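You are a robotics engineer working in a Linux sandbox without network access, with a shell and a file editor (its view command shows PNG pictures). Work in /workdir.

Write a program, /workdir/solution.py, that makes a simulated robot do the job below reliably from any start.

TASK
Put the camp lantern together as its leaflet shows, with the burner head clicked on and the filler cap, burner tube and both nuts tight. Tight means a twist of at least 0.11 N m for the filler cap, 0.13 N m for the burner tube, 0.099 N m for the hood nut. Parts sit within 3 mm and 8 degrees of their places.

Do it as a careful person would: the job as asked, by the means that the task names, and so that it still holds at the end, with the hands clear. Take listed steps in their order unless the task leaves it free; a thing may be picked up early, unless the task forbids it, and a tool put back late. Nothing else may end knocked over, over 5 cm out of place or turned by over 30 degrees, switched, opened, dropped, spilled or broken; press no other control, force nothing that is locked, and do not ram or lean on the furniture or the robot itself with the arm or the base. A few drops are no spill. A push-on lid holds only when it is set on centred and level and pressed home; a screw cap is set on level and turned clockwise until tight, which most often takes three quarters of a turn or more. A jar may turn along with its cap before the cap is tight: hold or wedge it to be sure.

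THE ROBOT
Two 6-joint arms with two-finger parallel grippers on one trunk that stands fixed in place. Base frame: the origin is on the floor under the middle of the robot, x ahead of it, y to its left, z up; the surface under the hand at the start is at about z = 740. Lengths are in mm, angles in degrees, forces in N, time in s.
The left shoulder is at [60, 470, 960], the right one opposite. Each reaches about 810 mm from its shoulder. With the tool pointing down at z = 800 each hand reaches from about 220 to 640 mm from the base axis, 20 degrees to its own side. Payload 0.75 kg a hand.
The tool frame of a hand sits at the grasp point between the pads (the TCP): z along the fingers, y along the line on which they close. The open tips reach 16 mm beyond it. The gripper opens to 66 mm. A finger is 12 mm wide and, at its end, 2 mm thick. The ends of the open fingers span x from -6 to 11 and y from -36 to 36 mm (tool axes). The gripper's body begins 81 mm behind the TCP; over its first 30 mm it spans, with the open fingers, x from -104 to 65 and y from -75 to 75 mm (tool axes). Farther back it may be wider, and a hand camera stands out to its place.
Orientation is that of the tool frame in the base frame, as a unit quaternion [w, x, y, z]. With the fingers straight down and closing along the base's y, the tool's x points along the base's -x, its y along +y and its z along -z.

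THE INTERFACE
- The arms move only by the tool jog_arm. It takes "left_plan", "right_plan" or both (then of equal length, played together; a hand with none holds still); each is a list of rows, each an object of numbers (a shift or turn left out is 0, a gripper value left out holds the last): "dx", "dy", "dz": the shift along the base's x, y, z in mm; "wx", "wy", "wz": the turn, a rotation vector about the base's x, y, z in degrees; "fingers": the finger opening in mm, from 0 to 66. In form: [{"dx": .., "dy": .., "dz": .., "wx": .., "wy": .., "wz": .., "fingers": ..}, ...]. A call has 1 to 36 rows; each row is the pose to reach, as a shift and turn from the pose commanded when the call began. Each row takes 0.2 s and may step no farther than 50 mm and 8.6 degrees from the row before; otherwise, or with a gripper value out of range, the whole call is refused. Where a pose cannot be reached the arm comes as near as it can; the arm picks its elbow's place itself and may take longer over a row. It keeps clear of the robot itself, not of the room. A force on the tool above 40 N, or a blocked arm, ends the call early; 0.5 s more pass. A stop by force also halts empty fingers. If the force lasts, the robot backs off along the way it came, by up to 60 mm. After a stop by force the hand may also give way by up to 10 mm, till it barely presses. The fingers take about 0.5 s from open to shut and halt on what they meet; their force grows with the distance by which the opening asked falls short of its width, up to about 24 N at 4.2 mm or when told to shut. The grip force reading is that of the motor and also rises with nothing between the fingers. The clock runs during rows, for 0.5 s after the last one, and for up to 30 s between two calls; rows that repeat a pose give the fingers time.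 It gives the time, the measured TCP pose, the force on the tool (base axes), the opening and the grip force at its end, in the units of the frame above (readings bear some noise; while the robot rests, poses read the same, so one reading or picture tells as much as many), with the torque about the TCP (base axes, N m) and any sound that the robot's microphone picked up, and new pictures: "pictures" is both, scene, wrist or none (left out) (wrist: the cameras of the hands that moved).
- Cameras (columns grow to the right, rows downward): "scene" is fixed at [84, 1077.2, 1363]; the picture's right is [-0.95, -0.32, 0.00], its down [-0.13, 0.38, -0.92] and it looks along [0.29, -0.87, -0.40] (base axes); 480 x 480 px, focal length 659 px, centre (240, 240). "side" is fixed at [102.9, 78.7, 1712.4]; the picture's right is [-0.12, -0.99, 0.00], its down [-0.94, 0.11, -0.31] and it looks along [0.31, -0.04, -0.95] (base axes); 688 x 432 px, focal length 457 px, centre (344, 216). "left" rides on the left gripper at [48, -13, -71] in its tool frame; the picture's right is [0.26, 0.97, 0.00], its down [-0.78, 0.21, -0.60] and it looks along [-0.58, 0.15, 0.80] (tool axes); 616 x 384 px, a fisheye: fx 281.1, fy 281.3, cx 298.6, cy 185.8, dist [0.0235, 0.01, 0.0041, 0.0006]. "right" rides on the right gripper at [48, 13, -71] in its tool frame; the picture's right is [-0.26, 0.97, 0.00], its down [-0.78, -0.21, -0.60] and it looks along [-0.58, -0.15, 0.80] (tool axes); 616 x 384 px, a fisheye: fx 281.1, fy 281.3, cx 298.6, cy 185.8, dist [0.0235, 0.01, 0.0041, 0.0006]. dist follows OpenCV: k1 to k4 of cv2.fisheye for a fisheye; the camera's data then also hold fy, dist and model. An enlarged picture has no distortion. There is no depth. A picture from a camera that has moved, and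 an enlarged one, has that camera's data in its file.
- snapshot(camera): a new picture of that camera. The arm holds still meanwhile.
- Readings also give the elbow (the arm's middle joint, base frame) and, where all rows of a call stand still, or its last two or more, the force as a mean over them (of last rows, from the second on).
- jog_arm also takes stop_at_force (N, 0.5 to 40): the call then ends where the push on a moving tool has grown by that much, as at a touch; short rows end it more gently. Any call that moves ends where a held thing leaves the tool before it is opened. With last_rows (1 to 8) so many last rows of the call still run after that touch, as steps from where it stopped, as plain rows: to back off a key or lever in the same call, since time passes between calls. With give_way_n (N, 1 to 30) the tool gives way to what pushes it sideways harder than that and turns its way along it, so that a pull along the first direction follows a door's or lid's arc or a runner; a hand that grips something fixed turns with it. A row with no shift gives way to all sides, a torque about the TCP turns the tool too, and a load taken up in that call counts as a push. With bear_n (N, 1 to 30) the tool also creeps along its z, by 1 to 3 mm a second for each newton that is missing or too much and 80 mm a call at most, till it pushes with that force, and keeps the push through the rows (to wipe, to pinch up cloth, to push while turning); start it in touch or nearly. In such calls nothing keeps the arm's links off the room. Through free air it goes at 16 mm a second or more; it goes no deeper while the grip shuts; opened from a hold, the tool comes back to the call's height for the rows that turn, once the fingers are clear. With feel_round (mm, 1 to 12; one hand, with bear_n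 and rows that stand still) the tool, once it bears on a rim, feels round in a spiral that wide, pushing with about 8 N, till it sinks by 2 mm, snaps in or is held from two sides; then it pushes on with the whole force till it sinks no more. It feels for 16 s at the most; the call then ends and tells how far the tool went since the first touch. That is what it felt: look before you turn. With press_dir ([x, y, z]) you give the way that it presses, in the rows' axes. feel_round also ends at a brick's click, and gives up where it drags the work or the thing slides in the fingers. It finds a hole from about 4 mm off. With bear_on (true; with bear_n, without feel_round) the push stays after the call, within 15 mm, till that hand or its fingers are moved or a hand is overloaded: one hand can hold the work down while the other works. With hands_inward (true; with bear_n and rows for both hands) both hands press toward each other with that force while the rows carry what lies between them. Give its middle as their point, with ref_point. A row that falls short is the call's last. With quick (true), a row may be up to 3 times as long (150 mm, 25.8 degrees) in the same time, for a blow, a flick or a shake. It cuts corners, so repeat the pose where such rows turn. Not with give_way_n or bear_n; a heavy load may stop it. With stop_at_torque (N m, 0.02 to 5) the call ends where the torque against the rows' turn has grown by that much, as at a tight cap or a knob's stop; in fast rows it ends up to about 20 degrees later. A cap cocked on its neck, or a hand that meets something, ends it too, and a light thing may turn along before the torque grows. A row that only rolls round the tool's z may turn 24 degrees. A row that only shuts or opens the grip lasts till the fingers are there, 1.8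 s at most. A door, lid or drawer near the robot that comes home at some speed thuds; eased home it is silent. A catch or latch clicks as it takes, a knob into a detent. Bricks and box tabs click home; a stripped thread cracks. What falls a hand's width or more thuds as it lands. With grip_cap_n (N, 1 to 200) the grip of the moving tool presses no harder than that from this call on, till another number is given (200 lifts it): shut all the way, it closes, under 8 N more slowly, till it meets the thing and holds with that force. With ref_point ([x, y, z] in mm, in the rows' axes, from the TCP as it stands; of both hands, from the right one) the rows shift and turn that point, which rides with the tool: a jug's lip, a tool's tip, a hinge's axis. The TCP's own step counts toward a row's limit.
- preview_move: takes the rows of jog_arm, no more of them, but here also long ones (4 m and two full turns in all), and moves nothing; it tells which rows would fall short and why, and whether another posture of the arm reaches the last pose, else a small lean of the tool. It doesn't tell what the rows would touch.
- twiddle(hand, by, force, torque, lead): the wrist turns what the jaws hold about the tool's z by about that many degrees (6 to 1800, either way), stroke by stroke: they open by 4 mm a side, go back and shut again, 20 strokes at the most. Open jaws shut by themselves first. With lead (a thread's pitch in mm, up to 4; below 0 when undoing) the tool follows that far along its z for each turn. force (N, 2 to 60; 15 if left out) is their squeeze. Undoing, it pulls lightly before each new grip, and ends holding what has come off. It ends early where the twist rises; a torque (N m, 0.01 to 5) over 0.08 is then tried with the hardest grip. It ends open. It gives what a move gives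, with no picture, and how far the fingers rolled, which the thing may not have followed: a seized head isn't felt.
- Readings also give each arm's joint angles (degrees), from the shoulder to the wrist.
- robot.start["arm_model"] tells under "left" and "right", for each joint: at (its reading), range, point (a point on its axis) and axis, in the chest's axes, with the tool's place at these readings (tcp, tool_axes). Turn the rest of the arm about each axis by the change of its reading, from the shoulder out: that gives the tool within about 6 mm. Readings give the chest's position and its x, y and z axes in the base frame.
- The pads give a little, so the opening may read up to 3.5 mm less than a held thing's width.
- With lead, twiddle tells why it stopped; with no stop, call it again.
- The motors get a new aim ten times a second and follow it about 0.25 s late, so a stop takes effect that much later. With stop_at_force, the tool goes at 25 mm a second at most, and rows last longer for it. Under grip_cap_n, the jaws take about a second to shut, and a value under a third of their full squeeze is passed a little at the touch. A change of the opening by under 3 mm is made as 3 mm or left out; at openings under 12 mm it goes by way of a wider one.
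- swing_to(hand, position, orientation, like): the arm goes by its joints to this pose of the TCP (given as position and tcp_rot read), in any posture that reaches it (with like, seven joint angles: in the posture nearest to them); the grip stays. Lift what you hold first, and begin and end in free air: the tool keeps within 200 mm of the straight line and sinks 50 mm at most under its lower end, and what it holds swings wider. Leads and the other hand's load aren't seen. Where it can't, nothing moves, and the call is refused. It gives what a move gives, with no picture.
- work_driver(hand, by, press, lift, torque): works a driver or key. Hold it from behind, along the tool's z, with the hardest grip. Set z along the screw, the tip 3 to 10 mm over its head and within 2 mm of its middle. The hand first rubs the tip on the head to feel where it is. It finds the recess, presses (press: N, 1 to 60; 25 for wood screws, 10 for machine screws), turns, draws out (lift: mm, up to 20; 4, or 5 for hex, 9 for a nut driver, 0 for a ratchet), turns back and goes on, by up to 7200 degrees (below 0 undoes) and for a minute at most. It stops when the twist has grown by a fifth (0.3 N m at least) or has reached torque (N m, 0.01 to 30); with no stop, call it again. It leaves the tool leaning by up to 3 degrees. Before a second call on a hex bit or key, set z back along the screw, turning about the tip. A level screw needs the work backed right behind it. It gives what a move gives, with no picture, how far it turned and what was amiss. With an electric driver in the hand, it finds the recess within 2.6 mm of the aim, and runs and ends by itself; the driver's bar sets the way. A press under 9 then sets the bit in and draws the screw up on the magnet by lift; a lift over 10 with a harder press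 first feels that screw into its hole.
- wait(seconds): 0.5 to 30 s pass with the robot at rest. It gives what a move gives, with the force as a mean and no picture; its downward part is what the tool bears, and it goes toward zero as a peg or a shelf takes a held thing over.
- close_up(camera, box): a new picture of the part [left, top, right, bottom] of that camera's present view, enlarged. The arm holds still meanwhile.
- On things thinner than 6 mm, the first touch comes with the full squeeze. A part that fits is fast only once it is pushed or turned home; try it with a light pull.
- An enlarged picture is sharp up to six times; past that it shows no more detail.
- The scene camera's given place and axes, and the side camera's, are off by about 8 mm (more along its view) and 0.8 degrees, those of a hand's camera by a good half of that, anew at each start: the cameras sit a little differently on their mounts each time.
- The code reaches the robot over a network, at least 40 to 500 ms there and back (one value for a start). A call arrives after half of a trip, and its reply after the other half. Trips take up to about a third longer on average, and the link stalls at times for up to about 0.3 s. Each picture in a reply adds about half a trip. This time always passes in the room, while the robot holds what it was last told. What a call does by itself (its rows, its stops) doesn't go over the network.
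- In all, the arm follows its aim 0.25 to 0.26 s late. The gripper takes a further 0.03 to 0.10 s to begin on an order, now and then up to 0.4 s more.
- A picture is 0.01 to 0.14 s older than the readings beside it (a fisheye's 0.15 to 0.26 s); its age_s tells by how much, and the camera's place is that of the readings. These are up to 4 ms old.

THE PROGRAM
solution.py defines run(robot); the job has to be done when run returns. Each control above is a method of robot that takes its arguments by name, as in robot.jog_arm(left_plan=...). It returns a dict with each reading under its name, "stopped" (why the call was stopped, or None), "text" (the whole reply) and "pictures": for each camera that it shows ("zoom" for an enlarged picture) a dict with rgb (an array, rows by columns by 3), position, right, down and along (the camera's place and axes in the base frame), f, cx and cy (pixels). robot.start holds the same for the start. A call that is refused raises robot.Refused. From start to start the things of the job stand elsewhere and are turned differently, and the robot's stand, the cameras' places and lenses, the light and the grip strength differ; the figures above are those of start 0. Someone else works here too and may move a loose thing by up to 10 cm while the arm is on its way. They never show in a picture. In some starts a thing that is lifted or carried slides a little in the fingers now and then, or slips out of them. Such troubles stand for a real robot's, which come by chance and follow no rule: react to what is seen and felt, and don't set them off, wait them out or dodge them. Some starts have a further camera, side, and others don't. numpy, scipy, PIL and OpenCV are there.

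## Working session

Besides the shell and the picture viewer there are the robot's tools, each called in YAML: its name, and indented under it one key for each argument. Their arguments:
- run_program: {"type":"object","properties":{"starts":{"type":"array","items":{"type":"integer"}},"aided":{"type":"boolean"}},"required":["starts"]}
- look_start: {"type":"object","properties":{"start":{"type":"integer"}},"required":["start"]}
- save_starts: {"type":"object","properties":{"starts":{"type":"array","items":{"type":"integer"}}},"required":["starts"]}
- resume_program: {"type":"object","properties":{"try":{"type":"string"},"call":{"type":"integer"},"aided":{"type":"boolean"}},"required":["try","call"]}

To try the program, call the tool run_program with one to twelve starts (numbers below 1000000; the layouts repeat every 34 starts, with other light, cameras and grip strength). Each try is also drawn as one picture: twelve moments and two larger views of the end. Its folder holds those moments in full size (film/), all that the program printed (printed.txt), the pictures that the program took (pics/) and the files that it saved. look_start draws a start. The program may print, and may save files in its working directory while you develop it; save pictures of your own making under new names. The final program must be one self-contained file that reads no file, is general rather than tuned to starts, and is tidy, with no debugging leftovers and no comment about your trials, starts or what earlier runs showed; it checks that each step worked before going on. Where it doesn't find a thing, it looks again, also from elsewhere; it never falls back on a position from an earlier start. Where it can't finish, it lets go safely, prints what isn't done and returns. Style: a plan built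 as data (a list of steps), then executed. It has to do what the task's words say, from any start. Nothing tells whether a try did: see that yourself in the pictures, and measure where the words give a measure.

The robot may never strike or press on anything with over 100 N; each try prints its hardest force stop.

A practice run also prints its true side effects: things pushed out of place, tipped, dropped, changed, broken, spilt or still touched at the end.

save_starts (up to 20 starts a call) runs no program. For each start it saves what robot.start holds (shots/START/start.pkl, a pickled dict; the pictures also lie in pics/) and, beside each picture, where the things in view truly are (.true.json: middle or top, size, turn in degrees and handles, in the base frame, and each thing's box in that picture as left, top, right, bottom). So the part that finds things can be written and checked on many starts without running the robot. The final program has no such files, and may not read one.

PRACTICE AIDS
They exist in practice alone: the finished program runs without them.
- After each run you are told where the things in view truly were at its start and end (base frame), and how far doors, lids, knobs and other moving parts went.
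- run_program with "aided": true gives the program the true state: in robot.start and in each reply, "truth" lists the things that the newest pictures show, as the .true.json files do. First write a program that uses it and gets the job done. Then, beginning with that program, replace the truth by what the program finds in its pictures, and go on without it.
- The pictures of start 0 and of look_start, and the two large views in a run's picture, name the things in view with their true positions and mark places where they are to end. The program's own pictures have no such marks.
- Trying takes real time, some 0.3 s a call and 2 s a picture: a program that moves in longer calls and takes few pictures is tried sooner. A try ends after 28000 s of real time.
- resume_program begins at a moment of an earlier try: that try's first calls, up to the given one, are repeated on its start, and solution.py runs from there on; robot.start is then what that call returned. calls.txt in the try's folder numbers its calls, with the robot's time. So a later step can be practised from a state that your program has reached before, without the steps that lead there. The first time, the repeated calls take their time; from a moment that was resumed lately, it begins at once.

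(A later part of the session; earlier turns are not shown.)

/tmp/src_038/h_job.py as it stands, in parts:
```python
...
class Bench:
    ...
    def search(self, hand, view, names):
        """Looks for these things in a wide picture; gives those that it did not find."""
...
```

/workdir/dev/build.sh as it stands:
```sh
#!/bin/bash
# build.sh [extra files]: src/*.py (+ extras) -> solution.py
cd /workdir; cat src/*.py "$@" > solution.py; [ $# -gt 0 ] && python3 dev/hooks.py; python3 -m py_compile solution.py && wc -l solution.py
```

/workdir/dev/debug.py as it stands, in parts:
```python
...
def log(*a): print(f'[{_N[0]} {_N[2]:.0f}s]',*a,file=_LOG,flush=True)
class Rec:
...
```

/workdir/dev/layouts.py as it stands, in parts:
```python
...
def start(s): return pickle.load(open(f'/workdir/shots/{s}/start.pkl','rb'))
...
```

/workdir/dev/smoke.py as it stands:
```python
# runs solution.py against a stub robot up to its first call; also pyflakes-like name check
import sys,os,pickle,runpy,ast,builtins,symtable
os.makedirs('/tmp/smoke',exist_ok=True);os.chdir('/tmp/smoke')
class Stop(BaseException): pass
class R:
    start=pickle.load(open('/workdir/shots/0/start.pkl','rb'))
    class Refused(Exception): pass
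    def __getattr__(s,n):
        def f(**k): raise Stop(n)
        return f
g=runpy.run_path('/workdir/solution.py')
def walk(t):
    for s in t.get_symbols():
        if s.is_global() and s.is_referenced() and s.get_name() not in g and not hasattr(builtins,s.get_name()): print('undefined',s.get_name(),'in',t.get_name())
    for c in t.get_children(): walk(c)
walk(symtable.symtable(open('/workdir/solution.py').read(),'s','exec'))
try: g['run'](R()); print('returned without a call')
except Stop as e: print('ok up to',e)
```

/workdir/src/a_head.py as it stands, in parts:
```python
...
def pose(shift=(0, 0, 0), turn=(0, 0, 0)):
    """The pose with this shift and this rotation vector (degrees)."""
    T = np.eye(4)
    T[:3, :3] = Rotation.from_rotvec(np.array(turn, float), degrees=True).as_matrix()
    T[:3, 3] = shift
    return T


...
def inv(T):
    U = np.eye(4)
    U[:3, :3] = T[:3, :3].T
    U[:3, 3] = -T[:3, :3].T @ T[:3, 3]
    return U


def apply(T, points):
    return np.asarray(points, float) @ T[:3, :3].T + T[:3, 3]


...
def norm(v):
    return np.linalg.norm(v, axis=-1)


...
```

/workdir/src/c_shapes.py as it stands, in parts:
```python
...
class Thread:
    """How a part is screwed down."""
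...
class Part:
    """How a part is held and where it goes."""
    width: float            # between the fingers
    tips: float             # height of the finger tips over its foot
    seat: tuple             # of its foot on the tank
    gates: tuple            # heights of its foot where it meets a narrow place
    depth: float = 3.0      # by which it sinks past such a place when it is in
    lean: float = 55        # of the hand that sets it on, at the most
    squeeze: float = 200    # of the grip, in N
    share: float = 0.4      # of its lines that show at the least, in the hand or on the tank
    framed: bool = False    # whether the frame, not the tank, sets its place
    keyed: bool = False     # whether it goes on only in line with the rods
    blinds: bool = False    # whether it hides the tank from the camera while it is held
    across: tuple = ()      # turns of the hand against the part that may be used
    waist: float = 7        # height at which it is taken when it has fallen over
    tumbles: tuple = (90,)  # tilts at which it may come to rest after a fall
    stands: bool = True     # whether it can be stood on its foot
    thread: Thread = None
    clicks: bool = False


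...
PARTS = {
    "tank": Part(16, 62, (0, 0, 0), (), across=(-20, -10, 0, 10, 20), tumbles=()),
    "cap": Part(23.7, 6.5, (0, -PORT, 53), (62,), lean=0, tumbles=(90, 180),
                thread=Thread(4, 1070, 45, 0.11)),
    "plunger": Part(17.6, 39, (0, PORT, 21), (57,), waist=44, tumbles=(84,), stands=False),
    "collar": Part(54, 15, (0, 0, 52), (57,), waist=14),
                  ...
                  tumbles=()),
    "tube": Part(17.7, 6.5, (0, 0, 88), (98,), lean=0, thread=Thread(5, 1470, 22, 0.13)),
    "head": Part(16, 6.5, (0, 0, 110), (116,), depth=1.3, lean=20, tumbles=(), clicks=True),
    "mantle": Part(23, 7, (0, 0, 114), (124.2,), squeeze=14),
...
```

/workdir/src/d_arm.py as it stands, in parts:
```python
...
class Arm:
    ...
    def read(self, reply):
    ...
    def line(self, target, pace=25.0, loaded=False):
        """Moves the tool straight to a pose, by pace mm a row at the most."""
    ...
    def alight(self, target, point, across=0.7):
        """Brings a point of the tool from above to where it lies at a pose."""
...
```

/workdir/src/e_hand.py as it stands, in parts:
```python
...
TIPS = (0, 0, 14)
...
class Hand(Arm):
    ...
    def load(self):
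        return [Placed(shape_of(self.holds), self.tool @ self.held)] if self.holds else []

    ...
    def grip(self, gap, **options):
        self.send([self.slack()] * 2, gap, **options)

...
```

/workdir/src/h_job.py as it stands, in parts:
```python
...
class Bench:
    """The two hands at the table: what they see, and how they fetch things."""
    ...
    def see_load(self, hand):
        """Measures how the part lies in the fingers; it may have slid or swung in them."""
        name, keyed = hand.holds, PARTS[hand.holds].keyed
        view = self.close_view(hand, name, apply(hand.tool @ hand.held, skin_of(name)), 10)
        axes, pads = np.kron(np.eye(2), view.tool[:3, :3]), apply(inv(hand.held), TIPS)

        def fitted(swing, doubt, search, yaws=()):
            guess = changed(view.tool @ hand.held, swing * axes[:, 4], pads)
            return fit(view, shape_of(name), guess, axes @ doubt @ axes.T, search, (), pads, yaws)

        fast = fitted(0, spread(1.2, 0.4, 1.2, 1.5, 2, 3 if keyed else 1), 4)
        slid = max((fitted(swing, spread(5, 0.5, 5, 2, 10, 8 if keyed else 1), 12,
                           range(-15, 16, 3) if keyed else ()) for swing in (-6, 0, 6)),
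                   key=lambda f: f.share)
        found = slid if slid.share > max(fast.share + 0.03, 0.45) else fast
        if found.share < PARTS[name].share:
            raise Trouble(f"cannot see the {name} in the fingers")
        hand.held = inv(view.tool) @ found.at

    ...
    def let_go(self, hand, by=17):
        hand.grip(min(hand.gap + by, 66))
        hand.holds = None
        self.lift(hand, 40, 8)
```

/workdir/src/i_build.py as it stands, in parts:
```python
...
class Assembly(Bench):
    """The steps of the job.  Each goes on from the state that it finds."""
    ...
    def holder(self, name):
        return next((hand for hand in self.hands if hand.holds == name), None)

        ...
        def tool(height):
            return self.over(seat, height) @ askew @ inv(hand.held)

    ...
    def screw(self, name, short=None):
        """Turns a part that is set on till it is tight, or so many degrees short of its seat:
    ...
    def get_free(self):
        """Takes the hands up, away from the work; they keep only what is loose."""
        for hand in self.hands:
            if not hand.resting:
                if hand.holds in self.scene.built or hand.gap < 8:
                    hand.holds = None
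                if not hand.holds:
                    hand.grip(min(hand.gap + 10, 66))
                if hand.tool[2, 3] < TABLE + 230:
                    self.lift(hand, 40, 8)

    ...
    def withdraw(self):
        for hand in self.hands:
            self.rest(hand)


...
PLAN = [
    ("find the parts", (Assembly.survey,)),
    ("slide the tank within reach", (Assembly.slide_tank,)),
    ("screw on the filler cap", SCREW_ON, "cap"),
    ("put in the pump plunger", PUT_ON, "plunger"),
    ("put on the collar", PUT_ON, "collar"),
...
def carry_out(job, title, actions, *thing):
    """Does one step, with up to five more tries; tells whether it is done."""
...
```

View /workdir/dev/m.png

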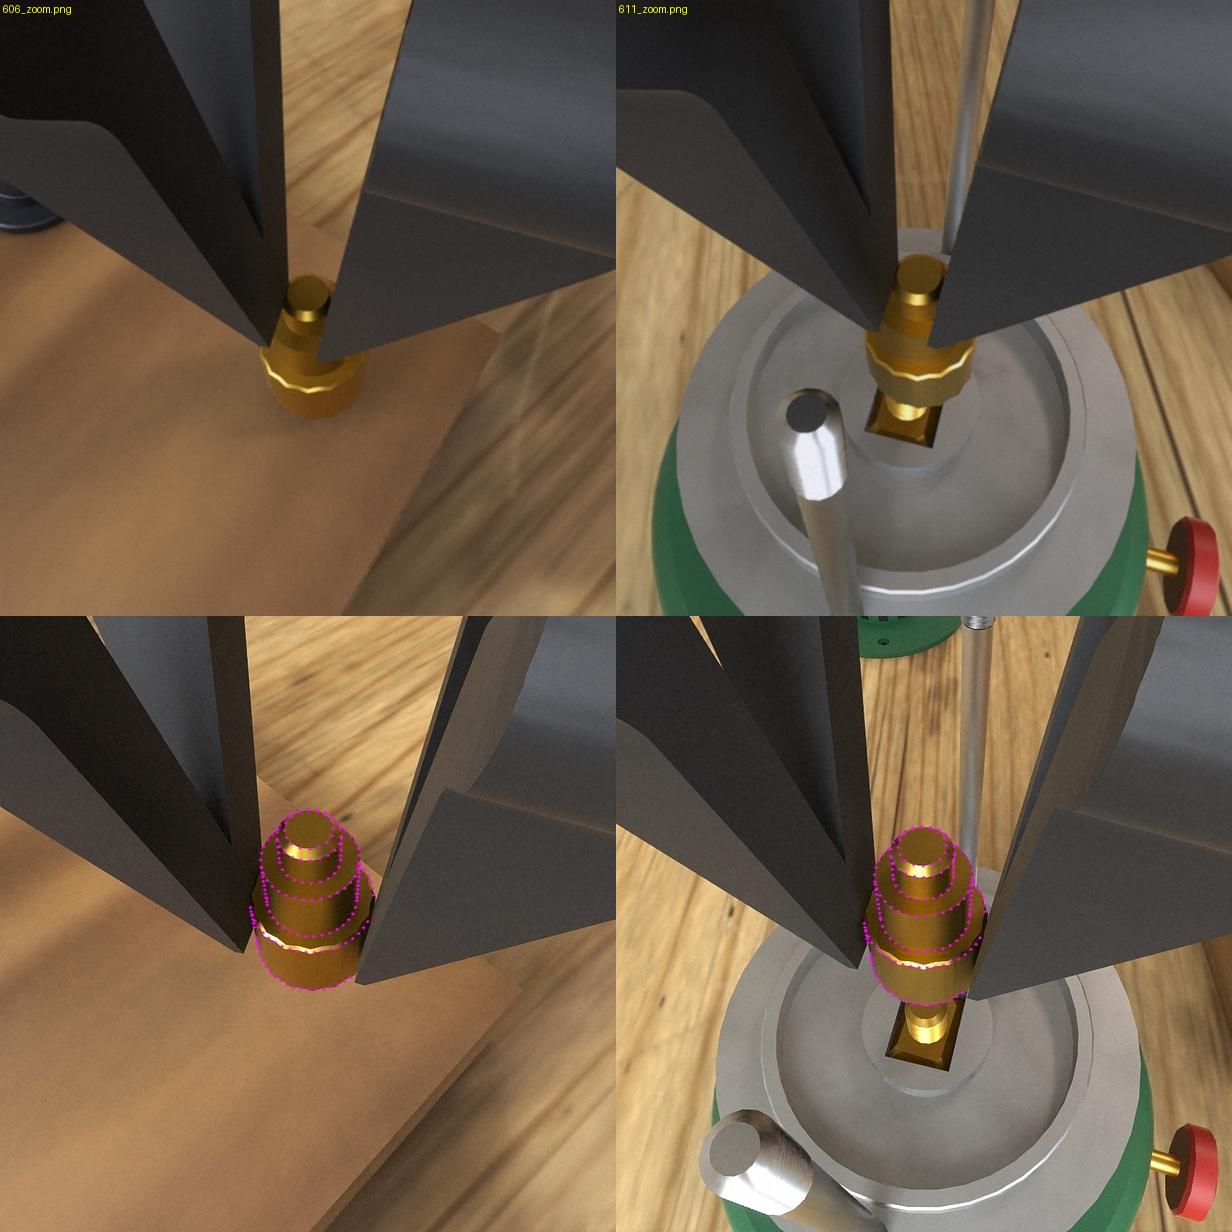

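```bash
cd /workdir; cat dev/t_drop.py; echo; grep -h -A1 "TROUBLE" runs/043_*/out.txt | grep -o "gap [0-9.]*" | sort -k2 -n | awk '{printf "%s ",$2}'; echo; for d in runs/044_*; do awk '/=====.*burner tube/{f=1} /=====.*head/{f=0} f&&/grip 0 ->/{print $6}' $d/out.txt | sort -n | sed -n '1p;$p' | tr '\n' ' '; done; echo; grep -h "TROUBLE" runs/04[134]_*/out.txt | sed 's/.*TROUBLE//' | cut -c1-110 | sort | uniq -c | sort -rn | head -40
```

```text
# ---- dev: injected drops and their recovery
import zlib as _zl
_DROPPED={}
def grab(job,name):
    if not job.holder(name):
        hand,grip=job.bring_near(name); job.take(hand,name,grip)
def drop_once(job,name):
    if name in _DROPPED: return
    rng=_RNG; sc=job.scene; hand=job.holder(name); _DROPPED[name]=sc.last[name]
    src=sc.last[name][:3,3]; pts=sc.points(); load=Hull(apply(hand.held,skin_of(name)),True)
    for k in range(400):
        t=rng.uniform(0.05,.55); p=src+t*(sc.at('tank')[:3,3]-src)+rng.normal(0,12+k/20,3); p[2]=src[2]+rng.uniform(60,140)
        ax=unit([*rng.normal(0,1,2),0]); ang=rng.uniform(3,{'globe':30,'mantle':30,'collar':25}.get(name,12))
        T=pose(p,ax*ang)@upright((0,0,0),yaw_of(hand.tool@hand.held))@inv(hand.held)
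        if hand.links.room(hand.angles(T))>5 and sc.clearance(hand.side,T,hand.gap,pts,load)>15 and norm(p[:2]-sc.at('tank')[:2,3])>110: break
    job.travel(hand,T); hand.grip(min(hand.gap+14,66)); job.lift(hand,20,15); hand.grip(0)
    r=job.robot.snapshot(camera=hand.side)
    log('DROP',name,p,[(t['centre'],t.get('tilt')) for t in r.get('truth',[]) if kind_of(name) in t['name']])
    raise Trouble('injected drop')
def park(job,name):
    hand=job.holder(name); log('RECOVERED',name)
    job.put_down(hand,spot_for(job,hand,name))
def spot_for(job,hand,name):
    sc=job.scene; sc.put(name,_DROPPED[name]); S=[_DROPPED[name][:3,3],*free_spots(sc,[hand],name)]; sc.remove(name); pts=sc.points()
    for p in S:
        v,y=max((merit(sc,hand,[pose((0,0,z))@upright(p,y)@inv(hand.held) for z in(0,35)],min(hand.gap+16,66),pts),y) for y in range(0,360,15))
        if v>12: return upright(p,y)
    return upright(p,y)
def run(robot):
    global _RNG
    _RNG=np.random.default_rng(_zl.crc32(np.asarray(robot.start['pictures']['left']['rgb']).tobytes()))
    robot=Rec(robot)
    try:
        job=Assembly(robot); sc=job.scene
        for step in PLAN[:2]: carry_out(job,*step)
        for name in _RNG.permutation(['collar','mantle','globe','frame','hood']):
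            name=str(name)
            Scene.seat=lambda s,n:pose(PARTS[n].seat)
            if not carry_out(job,'drop '+name,(grab,drop_once,park),name):
                log('GAVE UP',name); job.get_free(); sc.last.pop(name,None)
                for h in job.hands:
                    if h.holds: h.grip(66); h.holds=None
            if _N[2]>1100: break
        job.withdraw()
    except Exception: log(_tb.format_exc()); print(_tb.format_exc()[-300:])
    finally: log('END')

0.0 0.0 0.0 0.0 0.0 0.0 0.0 0.0 0.0 0.0 0.0 0.0 0.0 0.0 0.0 0.0 0.0 0.0 0.0 0.0 0.0 0.0 0.0 0.0 0.0 0.0 0.0 0.0 0.0 0.0 0.0 0.0 0.0 0.0 0.0 0.0 0.0 0.0 0.0 0.0 0.0 0.0 0.2 0.6 32.0 39.0 39.0 39.0 39.0 39.2 57.5 65.8 65.9 65.9 65.9 65.9 65.9 66.0 66.0 66.0 66.0 66.0 66.0 66.0 66.0 66.1 
16.4 16.8 16.3 16.6 16.5 16.7 16.6 16.9 16.5 17.0 16.4 16.8 16.4 16.9 16.4 16.8 16.5 16.9 16.5 16.9 16.5 16.8 16.7 17.0 
     44  Trouble('injected drop') | drop_once < carry_out
      4  Trouble('out of reach') | send < follow < fly < travel < reach_for < take < _take2 < move < bring_near < grab
      4  Trouble('cannot find the hood') | find < recover < _recover < carry_out
      4  Lost('the globe is not where it was') | see_again < reach_for < take < _take2 < move < bring_near < grab < ca
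      3  Trouble('cannot see the nut 2 in its place') | check < carry_out
      3  Trouble('cannot find the globe') | find < recover < _recover < carry_out
      2  Trouble('the globe does not go in') | set_on < carry_out
      2  Trouble('the fingers closed to 0 mm on the nut 2') | close_on < regrip < screw < carry_out
      2  Lost('the globe is not where it was') | see_again < reach_for < take < _take2 < fetch < carry_out
      2  Lost('the collar is not where it was') | see_again < reach_for < take < _take2 < move < bring_near < fetch < 
      2  Lost('no hand can take the globe to its seat') | bring_near < grab < carry_out
      2  Lost('no hand can take the collar to its seat') | bring_near < fetch < carry_out
      1  Trouble('the plunger does not sit in its place') | check < carry_out
      1  Trouble('the nut 2 does not sit in its place') | check < carry_out
      1  Trouble('the hood has moved') | reach_for < take < _take2 < fetch < carry_out
      1  Trouble('the hood does not go down') | set_on < carry_out
      1  Trouble('the globe does not go down') | set_on < carry_out
      1  Trouble('stopped in row 7 (right hand): the held thing left the tool; the commanded pose is now the measured 
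      1  Trouble('stopped in row 15 (right hand): the held thing left the tool; the commanded pose is now the measured
      1  Trouble('stopped in row 15 (left hand): the held thing left the tool; the commanded pose is now the measured 
      1  Trouble('out of reach') | send < steer < alight < reach_for < take < _take2 < move < bring_near < grab < carr
      1  Trouble('out of reach') | send < steer < alight < reach_for < take < _take2 < fetch < carry_out
      1  Trouble('out of reach') | line < reach_for < slide < slide_tank < carry_out
      1  Lost('the mantle is not where it was') | see_again < reach_for < take < _take2 < fetch < carry_out
      1  Lost('the hood is not where it was') | see_again < reach_for < take < _take2 < grab < carry_out
      1  Lost('the head is not where it was') | see_again < reach_for < take < _take2 < fetch < carry_out
      1  Lost('the globe is not where it was') | see_again < reach_for < take < _take2 < grab < carry_out
      1  Lost('the collar is not where it was') | see_again < reach_for < take < _take2 < fetch < carry_out
      1  Lost('the cap is not where it was') | see_again < reach_for < take < _take2 < fetch < carry_out
      1  Lost('no hand can take the mantle to its seat') | bring_near < grab < carry_out
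      1  Lost('no hand can take the globe to its seat') | bring_near < fetch < carry_out
```

```bash
cd /workdir; grep -H "TROUBLE.*left the tool" runs/0*/out.txt | sed 's/the commanded pose.*|/|/' | cut -c1-230; grep -l "left the tool" runs/0*/printed.txt
```

```text
runs/036_start23/out.txt:[1070 1701s] TROUBLE Trouble('stopped in row 4 (left hand): the held thing left the tool; | send < follow < line < alight < regrip < screw < carry_out
runs/036_start23/out.txt:[1228 1963s] TROUBLE Trouble('stopped in row 4 (left hand): the held thing left the tool; | send < follow < line < alight < regrip < screw < carry_out
runs/037_start107/out.txt:[394 640s] TROUBLE Trouble('stopped in row 8 (left hand): the held thing left the tool; | send < follow < fly < travel < set_on < carry_out
runs/038_start111/out.txt:[395 566s] TROUBLE Trouble('stopped in row 7 (right hand): the held thing left the tool; | send < follow < lift < take < _take2 < fetch < carry_out
runs/038_start115/out.txt:[1198 1873s] TROUBLE Trouble('stopped in row 21 (right hand): the held thing left the tool; | send < follow < fly < travel < put_down < put_back < carry_out
runs/040_start132/out.txt:[153 278s] TROUBLE Trouble('stopped in row 6 (left hand): the held thing left the tool; | send < follow < fly < travel < put_down < park < carry_out
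runs/040_start132/out.txt:[408 717s] TROUBLE Trouble('stopped in row 29 (right hand): the held thing left the tool; | send < follow < fly < travel < put_down < move < bring_near < fetch < carry_out
runs/041_start140/out.txt:[374 690s] TROUBLE Trouble('stopped in row 15 (left hand): the held thing left the tool; | send < follow < fly < travel < set_on < carry_out
runs/041_start147/out.txt:[917 1469s] TROUBLE Trouble('stopped in row 7 (right hand): the held thing left the tool; | send < follow < fly < travel < set_on < carry_out
runs/041_start148/out.txt:[389 592s] TROUBLE Trouble('stopped in row 15 (right hand): the held thing left the tool; | send < follow < fly < travel < set_on < carry_out
runs/036_start23/printed.txt
runs/037_start107/printed.txt
runs/038_start111/printed.txt
runs/038_start115/printed.txt
runs/040_start132/printed.txt
runs/041_start140/printed.txt
runs/041_start147/printed.txt
runs/041_start148/printed.txt
```

```bash
cd /workdir; python3 - <<'E'
import re,glob,numpy as np
# changes of the held pose between successive see_load calls: where do slides show up?
for d in sorted(glob.glob('runs/04[0-4]_*')):
    try: L=open(d+'/out.txt').read().split('\n')
    except: continue
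    prev=None;k=0
    for l in L:
        if '] take ' in l: prev=None;k=0
        m=re.search(r'\] held (.*?) \[(.*?)\] \[(.*?)\]',l)
        if m:
            p=np.array(m[2].split(),float); k+=1
            if prev is not None and np.linalg.norm(p-prev)>3: print(d[-12:],l[:12],m[1],'look',k,(p-prev).round(1))
            prev=p
E
```

```text
041_start145 [933 1492s]  globe look 5 [0.5 0.  5.8]
041_start145 [993 1569s]  globe look 7 [0.7 0.1 4.3]
041_start148 [948 1395s]  globe look 2 [ 0.8 -0.2  4.3]
043_start151 [488 876s] h globe look 2 [1.  0.1 3.5]
```

```bash
cd /workdir; python3 - <<'E'
def sub(f,a,b):
    s=open(f).read(); assert s.count(a)==1,(f,a); open(f,'w').write(s.replace(a,b))
sub('src/c_shapes.py','''    waist: float = 7 ''','''    necks: tuple = ()       # (width, height) of thinner places, onto which the fingers may slide
    waist: float = 7 ''')
sub('src/c_shapes.py','''    "tube": Part(17.7, 6.5, (0, 0, 88), (98,), lean=0, thread=Thread(5, 1470, 22, 0.13)),
''','''    "tube": Part(17.7, 6.5, (0, 0, 88), (98,), lean=0, necks=((8, 26.5), (12.9, 18)),
                 thread=Thread(5, 1470, 22, 0.13)),
''')
sub('src/h_job.py','''        name, keyed = hand.holds, PARTS[hand.holds].keyed
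''','''        name, keyed = hand.holds, PARTS[hand.holds].keyed
        for width, height in PARTS[name].necks:
            drop = height - apply(inv(hand.held), TIPS)[2]
            if hand.gap < width + 1 and drop > 5:
                hand.held = hand.held @ pose((0, 0, -drop))
''')
sub('src/i_build.py','or hand.gap < 8:','or hand.gap < 3:')
E
cat runs/045_start175/pics/000_left.json; echo; head -3 runs/045_start175/calls.txt
cat > dev/t_neck.py <<'E'

# ---- dev: the tube taken by a thinner place
import zlib as _zl
_UP=[0]
_lift=Bench.lift
def _lift2(s,h,height,pace):
    if h.holds=='tube' and _UP[0]:
        up=_UP[0]; _UP[0]=0; T=h.tool
        h.grip(26); h.line(pose((0,0,up+9))@T,5); h.alight(pose((0,0,up))@T,TIPS); h.grip(0); log('INJECTED',up,h.tool[2,3]-T[2,3],h.gap)
    _lift(s,h,height,pace)
Bench.lift=_lift2
def start_it(job,name): job.screw(name,short=1250)
def run(robot):
    rng=np.random.default_rng(_zl.crc32(np.asarray(robot.start['pictures']['left']['rgb']).tobytes()))
    natural=norm(np.subtract(robot.start['pictures']['left']['position'],POS175))<0.3
    robot=Rec(robot)
    try:
        job=Assembly(robot)
        if not natural: _UP[0]=rng.choice([8,11,14,16.5,18,19.5])
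        for step in PLAN[:6] if natural else PLAN[:2]+PLAN[4:6]: carry_out(job,*step)
        carry_out(job,'tube',(Assembly.fetch,Assembly.set_on,start_it,Assembly.check) if 0 else (Assembly.fetch,Assembly.set_on,start_it),'tube')
        job.let_go(job.holder('tube'),9); job.withdraw()
    except Exception: log(_tb.format_exc()); print(_tb.format_exc()[-300:])
    finally: log('END')
E
python3 - <<'E'
import json
p=json.load(open('/workdir/runs/045_start175/pics/000_left.json'))['position']
open('/workdir/dev/t_neck.py','a').write(f'POS175={p}\n')
E
dev/build.sh dev/debug.py dev/t_neck.py && python3 dev/smoke.py | tail -7
```

```text
{"position": [300.3, 218.2, 1135.2], "right": [-0.2538, 0.9672, 0.0095], "down": [0.782, 0.1993, 0.5905], "along": [0.5692, 0.1573, -0.807], "f": 281.1, "cx": 298.6, "cy": 185.8, "fy": 281.3, "dist": [0.0235, 0.01, 0.0041, 0.0006], "model": "fisheye", "age_s": 0.195}
1 3.6 s jog_arm
2 6.7 s jog_arm
3 8.0 s jog_arm
2194 solution.py
undefined radius in top
undefined count in top
undefined k in top
undefined BLOB in run
undefined FIRST in run
undefined LAST in run
ok up to jog_arm
```

run_program:
  starts: [175,0,24,26,101,103,108,112]
  aided: true

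```text
start 175: the program ran to its end; ended at 987 s after 636 calls; force stops 0; side effects: none; picture: runs/046_start175/film.png
truly, at the start (base frame, mm): pump plunger middle [300.0, 172.0, 770.0], turned -75.0 degrees; slotted collar middle [536.0, 215.0, 754.0], turned -100.0 degrees; lantern frame middle [354.0, -78.0, 782.0], turned -65.0 degrees; hard mantle middle [527.0, 123.0, 754.0], turned -97.0 degrees; glass globe middle [487.0, -188.0, 774.0], turned -115.0 degrees; lantern hood middle [612.0, -207.0, 748.0], turned -109.0 degrees; filler cap middle [315.0, 116.0, 774.0], turned -75.0 degrees; burner tube middle [330.0, 60.0, 781.0], turned -75.0 degrees; burner head middle [403.0, 80.0, 774.0], turned -75.0 degrees; hood nut middle [373.0, 192.0, 777.0], turned -75.0 degrees; hood nut middle [388.0, 136.0, 777.0], turned -75.0 degrees; lantern tank middle [523.0, 0.0, 789.0], turned -90.0 degrees; drilled parts block middle [351.0, 126.0, 757.0], turned -75.0 degrees; friction plate middle [460.0, -438.0, 754.0], turned -76.0 degrees; friction plate middle [605.0, -438.0, 754.0], turned -62.0 degrees; long plate rest middle [460.0, -510.0, 746.0], turned -90.0 degrees
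truly, at the end (base frame, mm): pump plunger middle [538.0, 286.0, 786.0], turned -96.0 degrees; slotted collar middle [527.0, 247.0, 806.0], turned -164.0 degrees; lantern frame middle [527.0, 247.0, 862.0], turned -106.0 degrees; hard mantle middle [527.0, 123.0, 754.0], turned -97.0 degrees; glass globe middle [487.0, -188.0, 774.0], turned -115.0 degrees; lantern hood middle [612.0, -207.0, 748.0], turned -109.0 degrees; filler cap middle [516.0, 208.0, 800.0], turned 158.0 degrees; burner tube middle [527.0, 247.0, 846.0], turned 27.0 degrees; burner head middle [403.0, 80.0, 774.0], turned -75.0 degrees; hood nut middle [373.0, 192.0, 777.0], turned -75.0 degrees; hood nut middle [388.0, 136.0, 777.0], turned -75.0 degrees; friction plate middle [460.0, -438.0, 754.0], turned -76.0 degrees; long plate rest middle [460.0, -510.0, 746.0], turned -90.0 degrees; drilled parts block middle [352.0, 126.0, 757.0], turned -75.0 degrees; lantern tank middle [521.0, 249.0, 789.0], turned -106.0 degrees; friction plate middle [460.0, -582.0, 754.0], turned -90.0 degrees
screw on the filler cap: the cap is not where it was

start 0: the program ran to its end; ended at 512 s after 281 calls; force stops 0; side effects: none; picture: runs/046_start0/film.png
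truly, at the start (base frame, mm): pump plunger middle [328.0, 154.0, 770.0], turned -85.0 degrees; slotted collar middle [589.0, 296.0, 754.0], turned -55.0 degrees; lantern frame middle [396.0, -55.0, 782.0], turned -89.0 degrees; hard mantle middle [624.0, 165.0, 754.0], turned -100.0 degrees; glass globe middle [542.0, -259.0, 774.0], turned -75.0 degrees; lantern hood middle [575.0, -118.0, 748.0], turned -76.0 degrees; filler cap middle [333.0, 96.0, 774.0], turned -85.0 degrees; burner tube middle [338.0, 38.0, 781.0], turned -85.0 degrees; burner head middle [414.0, 44.0, 774.0], turned -85.0 degrees; hood nut middle [404.0, 160.0, 777.0], turned -85.0 degrees; hood nut middle [409.0, 102.0, 777.0], turned -85.0 degrees; drilled parts block middle [371.0, 99.0, 757.0], turned -85.0 degrees; lantern tank middle [523.0, 50.0, 789.0], turned -90.0 degrees
truly, at the end (base frame, mm): pump plunger middle [328.0, 154.0, 770.0], turned -85.0 degrees; slotted collar middle [473.0, 257.0, 806.0], turned -95.0 degrees; lantern frame middle [473.0, 258.0, 862.0], turned 71.0 degrees; hard mantle middle [624.0, 165.0, 754.0], turned -100.0 degrees; glass globe middle [542.0, -259.0, 774.0], turned -75.0 degrees; lantern hood middle [575.0, -118.0, 748.0], turned -76.0 degrees; filler cap middle [333.0, 96.0, 774.0], turned -85.0 degrees; burner tube middle [473.0, 258.0, 846.0], turned 0.0 degrees; burner head middle [414.0, 44.0, 774.0], turned -85.0 degrees; hood nut middle [404.0, 160.0, 777.0], turned -85.0 degrees; hood nut middle [409.0, 102.0, 777.0], turned -85.0 degrees; friction plate middle [460.0, -388.0, 754.0], turned -76.0 degrees; lantern tank middle [467.0, 260.0, 789.0], turned -110.0 degrees; long plate rest middle [460.0, -460.0, 746.0], turned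 -90.0 degrees; friction plate middle [460.0, -532.0, 754.0], turned -90.0 degrees; drilled parts block middle [371.0, 99.0, 757.0], turned -85.0 degrees

start 24: the program ran to its end; ended at 437 s after 310 calls; force stops 0; side effects: none; picture: runs/046_start24/film.png
truly, at the start (base frame, mm): pump plunger middle [300.0, 184.0, 770.0], turned -85.0 degrees; slotted collar middle [503.0, 320.0, 754.0], turned -74.0 degrees; lantern frame middle [418.0, -111.0, 782.0], turned -103.0 degrees; hard mantle middle [525.0, 194.0, 754.0], turned -102.0 degrees; glass globe middle [530.0, -259.0, 774.0], turned -103.0 degrees; lantern hood middle [555.0, -116.0, 748.0], turned -84.0 degrees; filler cap middle [305.0, 126.0, 774.0], turned -85.0 degrees; burner tube middle [310.0, 68.0, 781.0], turned -85.0 degrees; burner head middle [386.0, 75.0, 774.0], turned -85.0 degrees; hood nut middle [375.0, 191.0, 777.0], turned -85.0 degrees; hood nut middle [381.0, 133.0, 777.0], turned -85.0 degrees; drilled parts block middle [343.0, 129.0, 757.0], turned -85.0 degrees; lantern tank middle [523.0, 50.0, 789.0], turned -90.0 degrees; friction plate middle [460.0, -388.0, 754.0], turned -76.0 degrees
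truly, at the end (base frame, mm): pump plunger middle [300.0, 184.0, 770.0], turned -85.0 degrees; slotted collar middle [504.0, 172.0, 806.0], turned -107.0 degrees; lantern frame middle [504.0, 172.0, 862.0], turned -111.0 degrees; hard mantle middle [411.0, 294.0, 754.0], turned -103.0 degrees; glass globe middle [530.0, -259.0, 774.0], turned -103.0 degrees; lantern hood middle [555.0, -116.0, 748.0], turned -84.0 degrees; filler cap middle [305.0, 126.0, 774.0], turned -85.0 degrees; burner tube middle [504.0, 172.0, 846.0], turned 3.0 degrees; burner head middle [386.0, 75.0, 774.0], turned -85.0 degrees; hood nut middle [375.0, 191.0, 777.0], turned -85.0 degrees; hood nut middle [381.0, 133.0, 777.0], turned -85.0 degrees; friction plate middle [460.0, -388.0, 754.0], turned -76.0 degrees; long plate rest middle [460.0, -460.0, 746.0], turned -90.0 degrees; friction plate middle [460.0, -532.0, 754.0], turned -90.0 degrees; drilled parts block middle [343.0, 129.0, 757.0], turned -85.0 degrees; lantern tank middle [498.0, 175.0, 789.0], turned -111.0 degrees

start 26: the program ran to its end; ended at 587 s after 398 calls; force stops 0; side effects: none; picture: runs/046_start26/film.png
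truly, at the start (base frame, mm): pump plunger middle [330.0, 153.0, 770.0], turned -88.0 degrees; slotted collar middle [549.0, 122.0, 754.0], turned -107.0 degrees; lantern frame middle [464.0, -145.0, 782.0], turned -69.0 degrees; hard mantle middle [552.0, 190.0, 754.0], turned -100.0 degrees; glass globe middle [510.0, -303.0, 774.0], turned -60.0 degrees; lantern hood middle [604.0, -133.0, 748.0], turned -89.0 degrees; filler cap middle [333.0, 95.0, 774.0], turned -88.0 degrees; burner tube middle [335.0, 38.0, 781.0], turned -88.0 degrees; burner head middle [411.0, 40.0, 774.0], turned -88.0 degrees; hood nut middle [406.0, 156.0, 777.0], turned -88.0 degrees; hood nut middle [409.0, 98.0, 777.0], turned -88.0 degrees; drilled parts block middle [371.0, 97.0, 757.0], turned -88.0 degrees; lantern tank middle [523.0, 0.0, 789.0], turned -90.0 degrees
truly, at the end (base frame, mm): pump plunger middle [330.0, 153.0, 770.0], turned -88.0 degrees; slotted collar middle [328.0, 256.0, 806.0], turned -118.0 degrees; lantern frame middle [327.0, 257.0, 862.0], turned 69.0 degrees; hard mantle middle [552.0, 190.0, 754.0], turned -100.0 degrees; glass globe middle [510.0, -303.0, 774.0], turned -60.0 degrees; lantern hood middle [604.0, -133.0, 748.0], turned -89.0 degrees; filler cap middle [333.0, 95.0, 774.0], turned -88.0 degrees; burner tube middle [327.0, 256.0, 846.0], turned 18.0 degrees; burner head middle [411.0, 40.0, 774.0], turned -88.0 degrees; hood nut middle [406.0, 156.0, 777.0], turned -88.0 degrees; hood nut middle [409.0, 98.0, 777.0], turned -88.0 degrees; lantern tank middle [321.0, 259.0, 789.0], turned -111.0 degrees; friction plate middle [460.0, -438.0, 754.0], turned -76.0 degrees; long plate rest middle [460.0, -510.0, 746.0], turned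 -90.0 degrees; friction plate middle [460.0, -582.0, 754.0], turned -90.0 degrees; drilled parts block middle [371.0, 97.0, 757.0], turned -88.0 degrees

start 101: the program ran to its end; ended at 667 s after 357 calls; force stops 0; side effects: none; picture: runs/046_start101/film.png
truly, at the start (base frame, mm): pump plunger middle [461.0, 238.0, 770.0], turned -80.0 degrees; slotted collar middle [669.0, 189.0, 754.0], turned -118.0 degrees; lantern frame middle [391.0, -11.0, 782.0], turned -77.0 degrees; hard mantle middle [697.0, 116.0, 754.0], turned -76.0 degrees; glass globe middle [529.0, -281.0, 774.0], turned -70.0 degrees; lantern hood middle [640.0, -225.0, 748.0], turned -100.0 degrees; filler cap middle [471.0, 181.0, 774.0], turned -80.0 degrees; burner tube middle [481.0, 123.0, 781.0], turned -80.0 degrees; burner head middle [556.0, 137.0, 774.0], turned -80.0 degrees; hood nut middle [536.0, 251.0, 777.0], turned -80.0 degrees; hood nut middle [546.0, 194.0, 777.0], turned -80.0 degrees; lantern tank middle [573.0, 0.0, 789.0], turned -90.0 degrees; drilled parts block middle [508.0, 187.0, 757.0], turned -80.0 degrees
truly, at the end (base frame, mm): pump plunger middle [461.0, 238.0, 770.0], turned -80.0 degrees; slotted collar middle [275.0, 72.0, 806.0], turned 93.0 degrees; lantern frame middle [275.0, 73.0, 862.0], turned -111.0 degrees; hard mantle middle [697.0, 116.0, 754.0], turned -76.0 degrees; glass globe middle [529.0, -281.0, 774.0], turned -70.0 degrees; lantern hood middle [640.0, -225.0, 748.0], turned -100.0 degrees; filler cap middle [471.0, 181.0, 774.0], turned -80.0 degrees; burner tube middle [275.0, 73.0, 846.0], turned -7.0 degrees; burner head middle [556.0, 137.0, 774.0], turned -80.0 degrees; hood nut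 middle [536.0, 251.0, 777.0], turned -80.0 degrees; hood nut middle [546.0, 194.0, 777.0], turned -80.0 degrees; friction plate middle [510.0, -438.0, 754.0], turned -76.0 degrees; long plate rest middle [510.0, -510.0, 746.0], turned -90.0 degrees; lantern tank middle [269.0, 76.0, 789.0], turned -110.0 degrees; drilled parts block middle [509.0, 187.0, 757.0], turned -80.0 degrees; friction plate middle [510.0, -582.0, 754.0], turned -90.0 degrees

start 103: the program ran to its end; ended at 558 s after 300 calls; force stops 0; side effects: none; picture: runs/046_start103/film.png
truly, at the start (base frame, mm): pump plunger middle [414.0, 252.0, 770.0], turned -123.0 degrees; slotted collar middle [618.0, 252.0, 754.0], turned -97.0 degrees; lantern frame middle [461.0, -133.0, 782.0], turned -63.0 degrees; hard mantle middle [558.0, 97.0, 754.0], turned -71.0 degrees; glass globe middle [596.0, -284.0, 774.0], turned -98.0 degrees; lantern hood middle [589.0, -169.0, 748.0], turned -103.0 degrees; filler cap middle [383.0, 203.0, 774.0], turned -123.0 degrees; burner tube middle [352.0, 154.0, 781.0], turned -123.0 degrees; burner head middle [416.0, 113.0, 774.0], turned -123.0 degrees; hood nut middle [478.0, 211.0, 777.0], turned -123.0 degrees; hood nut middle [447.0, 162.0, 777.0], turned -123.0 degrees; drilled parts block middle [415.0, 183.0, 757.0], turned -123.0 degrees; lantern tank middle [523.0, 0.0, 789.0], turned -90.0 degrees; friction plate middle [460.0, -438.0, 754.0], turned -76.0 degrees
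truly, at the end (base frame, mm): pump plunger middle [414.0, 252.0, 770.0], turned -123.0 degrees; slotted collar middle [305.0, 42.0, 806.0], turned -127.0 degrees; lantern frame middle [305.0, 42.0, 862.0], turned -110.0 degrees; hard mantle middle [558.0, 97.0, 754.0], turned -71.0 degrees; glass globe middle [596.0, -284.0, 774.0], turned -98.0 degrees; lantern hood middle [589.0, -169.0, 748.0], turned -103.0 degrees; filler cap middle [383.0, 203.0, 774.0], turned -123.0 degrees; burner tube middle [305.0, 42.0, 846.0], turned -24.0 degrees; burner head middle [416.0, 113.0, 774.0], turned -123.0 degrees; hood nut middle [478.0, 211.0, 777.0], turned -123.0 degrees; hood nut middle [447.0, 162.0, 777.0], turned -123.0 degrees; friction plate middle [460.0, -438.0, 754.0], turned -76.0 degrees; long plate rest middle [460.0, -510.0, 746.0], turned -90.0 degrees; drilled parts block middle [415.0, 183.0, 757.0], turned -123.0 degrees; friction plate middle [460.0, -582.0, 754.0], turned -90.0 degrees; lantern tank middle [299.0, 44.0, 789.0], turned -110.0 degrees

start 108: the program ran to its end; ended at 549 s after 348 calls; force stops 0; side effects: none; picture: runs/046_start108/film.png
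truly, at the start (base frame, mm): pump plunger middle [312.0, 221.0, 770.0], turned -95.0 degrees; slotted collar middle [587.0, 315.0, 754.0], turned -120.0 degrees; lantern frame middle [443.0, -105.0, 782.0], turned -88.0 degrees; hard mantle middle [579.0, 192.0, 754.0], turned -129.0 degrees; glass globe middle [451.0, -211.0, 774.0], turned -91.0 degrees; lantern hood middle [593.0, -134.0, 748.0], turned -65.0 degrees; filler cap middle [307.0, 163.0, 774.0], turned -95.0 degrees; burner tube middle [303.0, 106.0, 781.0], turned -95.0 degrees; burner head middle [378.0, 99.0, 774.0], turned -95.0 degrees; hood nut middle [388.0, 215.0, 777.0], turned -95.0 degrees; hood nut middle [383.0, 157.0, 777.0], turned -95.0 degrees; drilled parts block middle [345.0, 160.0, 757.0], turned -95.0 degrees; lantern tank middle [523.0, 50.0, 789.0], turned -90.0 degrees
truly, at the end (base frame, mm): pump plunger middle [312.0, 221.0, 770.0], turned -95.0 degrees; slotted collar middle [293.0, -8.0, 806.0], turned 112.0 degrees; lantern frame middle [293.0, -7.0, 862.0], turned -109.0 degrees; hard mantle middle [584.0, 177.0, 754.0], turned -149.0 degrees; glass globe middle [451.0, -211.0, 774.0], turned -91.0 degrees; lantern hood middle [593.0, -134.0, 748.0], turned -65.0 degrees; filler cap middle [307.0, 163.0, 774.0], turned -95.0 degrees; burner tube middle [293.0, -7.0, 846.0], turned -22.0 degrees; burner head middle [378.0, 99.0, 774.0], turned -95.0 degrees; hood nut middle [388.0, 215.0, 777.0], turned -95.0 degrees; hood nut middle [383.0, 157.0, 777.0], turned -95.0 degrees; friction plate middle [460.0, -388.0, 754.0], turned -76.0 degrees; long plate rest middle [460.0, -460.0, 746.0], turned -90.0 degrees; drilled parts block middle [345.0, 160.0, 757.0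], turned -95.0 degrees; friction plate middle [460.0, -532.0, 754.0], turned -90.0 degrees; friction plate middle [605.0, -388.0, 754.0], turned -62.0 degrees
put on the collar: stopped in row 7 (left hand): the held thing left the tool; the commanded pose is now the measured one

start 112: the program ran to its end; ended at 491 s after 346 calls; force stops 0; side effects: none; picture: runs/046_start112/film.png
truly, at the start (base frame, mm): pump plunger middle [411.0, 269.0, 770.0], turned -58.0 degrees; slotted collar middle [707.0, 288.0, 754.0], turned -82.0 degrees; lantern frame middle [503.0, -103.0, 782.0], turned -112.0 degrees; hard mantle middle [678.0, 219.0, 754.0], turned -101.0 degrees; glass globe middle [508.0, -213.0, 774.0], turned -101.0 degrees; lantern hood middle [653.0, -164.0, 748.0], turned -80.0 degrees; filler cap middle [442.0, 220.0, 774.0], turned -58.0 degrees; burner tube middle [473.0, 171.0, 781.0], turned -58.0 degrees; burner head middle [538.0, 211.0, 774.0], turned -58.0 degrees; hood nut middle [476.0, 310.0, 777.0], turned -58.0 degrees; hood nut middle [507.0, 261.0, 777.0], turned -58.0 degrees; drilled parts block middle [474.0, 240.0, 757.0], turned -58.0 degrees; lantern tank middle [573.0, 50.0, 789.0], turned -90.0 degrees; friction plate middle [510.0, -388.0, 754.0], turned -76.0 degrees
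truly, at the end (base frame, mm): pump plunger middle [411.0, 269.0, 770.0], turned -58.0 degrees; slotted collar middle [297.0, 48.0, 806.0], turned 115.0 degrees; lantern frame middle [297.0, 49.0, 862.0], turned -116.0 degrees; hard mantle middle [678.0, 219.0, 754.0], turned -101.0 degrees; glass globe middle [508.0, -213.0, 774.0], turned -101.0 degrees; lantern hood middle [653.0, -164.0, 748.0], turned -80.0 degrees; filler cap middle [442.0, 220.0, 774.0], turned -58.0 degrees; burner tube middle [297.0, 49.0, 846.0], turned 1.0 degrees; burner head middle [538.0, 211.0, 774.0], turned -58.0 degrees; hood nut middle [476.0, 310.0, 777.0], turned -58.0 degrees; hood nut middle [507.0, 261.0, 777.0], turned -58.0 degrees; drilled parts block middle [474.0, 240.0, 757.0], turned -58.0 degrees; friction plate middle [510.0, -388.0, 754.0], turned -76.0 degrees; long plate rest middle [510.0, -460.0, 746.0], turned -90.0 degrees; friction plate middle [510.0, -532.0, 754.0], turned -90.0 degrees; lantern tank middle [291.0, 52.0, 789.0], turned -114.0 degrees
```

```bash
cd /workdir; for d in runs/046_*; do echo "== $d"; awk '/===== tube/{f=1} f' $d/out.txt | grep -E "INJECTED|held|TROUBLE|grip 0" | head -9 | cut -c1-150; awk '/===== tube/{f=1} f' $d/out.txt | grep -E "   to " | tail -2; done
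```

```text
== runs/046_start0
[200 368s] grip 0 -> 17.2 24.1
[207 380s] grip 0 -> 11.7 24.3
[207 380s] INJECTED 18.0 16.425740468986646 11.7
[210 384s] look held tube share 0.85 n 140 at [335.42  35.44 789.  ] 3.5  step  w 0.81 
[210 384s] held tube [-1.12  0.3  33.17] [  0.69  -1.07 -57.29]
[215 397s] look held tube share 0.85 n 140 at [475.46 257.52 860.35] -50.5  step  w 0.79 
[215 397s] held tube [-0.9   0.29 32.71] [  0.84  -1.05 -57.28]
[232 421s] look held tube share 0.92 n 139 at [473.69 255.67 833.16] -50.2  step  w 0.88 
[232 421s] held tube [-0.93  0.48 32.5 ] [  1.03  -1.28 -57.28]
[229 418s]    to 89.2 -> 93.1 [-0.1 -0.2] tilt [ 0.3 -0.1] Fz 8.7
[230 419s]    to 87.9 -> 93.0 [-0.  -0.2] tilt [ 0.3 -0.1] Fz 9.8
== runs/046_start101
[279 531s] grip 0 -> 16.5 25.9
[285 541s] grip 0 -> 6.8 26.3
[285 541s] INJECTED 19.5 18.142137723724773 6.8
[288 544s] look held tube share 0.82 n 128 at [489.83 125.1  788.28] 10.5  step  w 0.77 
[288 544s] held tube [-2.66  0.17 33.16] [  0.95  -0.06 -57.29]
[293 557s] look held tube share 0.85 n 128 at [270.76  70.35 864.07] -60.2  step  w 0.79 
[293 557s] held tube [-2.32  0.49 32.94] [  1.    -0.45 -57.29]
[311 581s] look held tube share 0.85 n 124 at [283.62  72.55 833.12] -60.2  step  w 0.82 
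[311 581s] held tube [-2.86  0.43 33.22] [  1.72  -0.85 -57.27]
[308 578s]    to 89.5 -> 93.5 [ 0.4 -0.3] tilt [ 0.1 -0.6] Fz 5.9
[309 580s]    to 88.2 -> 93.5 [ 0.5 -0.3] tilt [ 0.1 -0.6] Fz 11.3
== runs/046_start103
[226 429s] grip 0 -> 16.7 33.2
[232 438s] grip 0 -> 11.6 33.2
[232 438s] INJECTED 8.0 8.49376314677238 11.6
[235 442s] look held tube share 0.82 n 183 at [352.08 147.83 792.8 ] -32.6  step  w 0.77 
[235 442s] held tube [ 0.84  0.09 24.27] [ -0.27  -0.12 -57.3 ]
[240 454s] look held tube share 0.87 n 180 at [308.08  43.14 856.52] -79.5  step  w 0.81 
[240 454s] held tube [ 1.04  0.28 23.79] [ -0.08  -0.35 -57.3 ]
[256 475s] look held tube share 0.86 n 179 at [301.14  36.89 832.58] -79.2  step  w 0.82 
[256 475s] held tube [ 1.13  0.31 23.69] [  0.09  -0.62 -57.3 ]
[253 473s]    to 88.4 -> 92.6 [0.1 0.1] tilt [ 0.  -0.2] Fz 11.8
[254 474s]    to 87.1 -> 92.5 [0.1 0. ] tilt [ 0.  -0.2] Fz 16.3
== runs/046_start108
[276 439s] grip 0 -> 16.8 30.7
[281 447s] grip 0 -> 6.7 31.0
[281 447s] INJECTED 18.0 18.62532169615679 6.7
[284 450s] look held tube share 0.88 n 169 at [298.97 103.98 790.59] -4.8  step  w 0.81 
[284 450s] held tube [ 0.27  0.12 33.94] [  0.58  -0.46 -57.3 ]
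[289 460s] look held tube share 0.91 n 165 at [290.7   -3.54 858.24] -79.8  step  w 0.86 
[289 460s] held tube [ 0.28  0.59 33.68] [  0.73  -0.9  -57.29]
[305 478s] look held tube share 0.92 n 166 at [286.05  -8.8  832.87] -79.3  step  w 0.88 
[305 478s] held tube [ 0.02  0.77 33.91] [  1.15  -1.47 -57.27]
[302 476s]    to 89.3 -> 93.1 [-0.3 -0.4] tilt [ 0.4 -0.4] Fz 9.3
[303 477s]    to 88.0 -> 93.1 [-0.3 -0.3] tilt [ 0.4 -0.4] Fz 5.4
== runs/046_start112
[261 373s] grip 0 -> 16.8 32.8
[270 384s] grip 0 -> 11.6 33.0
[270 384s] INJECTED 16.5 14.46228113067491 11.6
[273 387s] look held tube share 0.85 n 187 at [479.58 168.85 790.99] 32.7  step  w 0.80 
[273 387s] held tube [-0.85 -0.14 26.22] [  0.07   0.01 -57.3 ]
[278 398s] look held tube share 0.90 n 186 at [298.34  42.04 859.65] -56.5  step  w 0.85 
[278 398s] held tube [-0.8  -0.13 26.2 ] [  0.06  -0.11 -57.3 ]
[297 418s] look held tube share 0.88 n 187 at [303.75  44.25 832.67] -53.2  step  w 0.83 
[297 418s] held tube [-0.95 -0.14 26.29] [  0.42  -0.35 -57.3 ]
[294 416s]    to 89.2 -> 92.8 [0.  0.1] tilt [ 0.3 -0.1] Fz 7.6
[295 417s]    to 87.9 -> 92.8 [0. 0.] tilt [ 0.3 -0.1] Fz 9.6
== runs/046_start175
[563 879s] grip 0 -> 16.6 22.7
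[566 882s] look held tube share 0.75 n 246 at [341.09  58.93 792.35] 17.6  step  w 0.70 
[566 882s] held tube [-0.53  0.02 14.15] [  0.49  -0.85 -57.29]
[571 893s] look held tube share 0.81 n 247 at [529.09 253.43 855.38] -24.4  step  w 0.76 
[571 893s] held tube [-0.54 -0.09 14.45] [  0.31  -0.81 -57.29]
[589 914s] look held tube share 0.82 n 251 at [533.86 251.15 832.49] -24.2  step  w 0.77 
[589 914s] held tube [-0.62 -0.12 14.41] [  0.78  -0.85 -57.29]
[597 926s] grip 0 -> 16.9 22.9
[607 939s] grip 0 -> 16.6 23.2
[586 912s]    to 87.7 -> 92.4 [0.5 0.6] tilt [-0.  -0.1] Fz 12.8
[587 912s]    to 86.4 -> 92.5 [0.5 0.6] tilt [ 0.  -0.4] Fz 7.7
== runs/046_start24
[220 313s] grip 0 -> 16.9 28.1
[230 326s] grip 0 -> 6.6 27.6
[230 326s] INJECTED 16.5 17.09365635762083 6.6
[233 329s] look held tube share 0.77 n 175 at [313.08  68.04 791.  ] 5.4  step  w 0.73 
[233 329s] held tube [ 1.34  0.27 33.7 ] [  0.14   0.22 -57.3 ]
[238 340s] look held tube share 0.82 n 166 at [503.02 172.61 859.59] -52.8  step  w 0.77 
[238 340s] held tube [ 1.37  0.11 33.52] [  0.14   0.46 -57.3 ]
[257 360s] look held tube share 0.86 n 166 at [503.   171.52 832.51] -53.0  step  w 0.81 
[257 360s] held tube [ 1.38  0.14 33.53] [ -0.01   0.41 -57.3 ]
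[254 357s]    to 87.9 -> 92.5 [ 0.1 -0.4] tilt [0.1 0. ] Fz 12.8
[255 358s]    to 86.6 -> 92.5 [ 0.2 -0.4] tilt [0.1 0. ] Fz 13.5
== runs/046_start26
[325 487s] grip 0 -> 16.9 30.0
[333 497s] grip 0 -> 16.3 30.0
[333 497s] INJECTED 8.0 6.777608298373366 16.3
[336 500s] look held tube share 0.78 n 225 at [331.78  38.96 789.51] 3.5  step  w 0.74 
[336 500s] held tube [-1.47  0.43 21.79] [  0.9   -0.66 -57.29]
[341 510s] look held tube share 0.87 n 165 at [330.91 253.8  861.53] -49.6  step  w 0.81 
[341 510s] held tube [-1.45  0.58 25.09] [  0.57  -0.79 -57.29]
[358 527s] look held tube share 0.88 n 168 at [326.41 253.89 832.47] -48.8  step  w 0.83 
[358 527s] held tube [-1.69  0.52 25.19] [  1.04  -0.94 -57.28]
[355 525s]    to 88.5 -> 92.6 [ 0.2 -0.1] tilt [ 0.  -0.3] Fz 15.8
[356 526s]    to 87.2 -> 92.6 [ 0.2 -0.1] tilt [ 0.  -0.3] Fz 16.0
```

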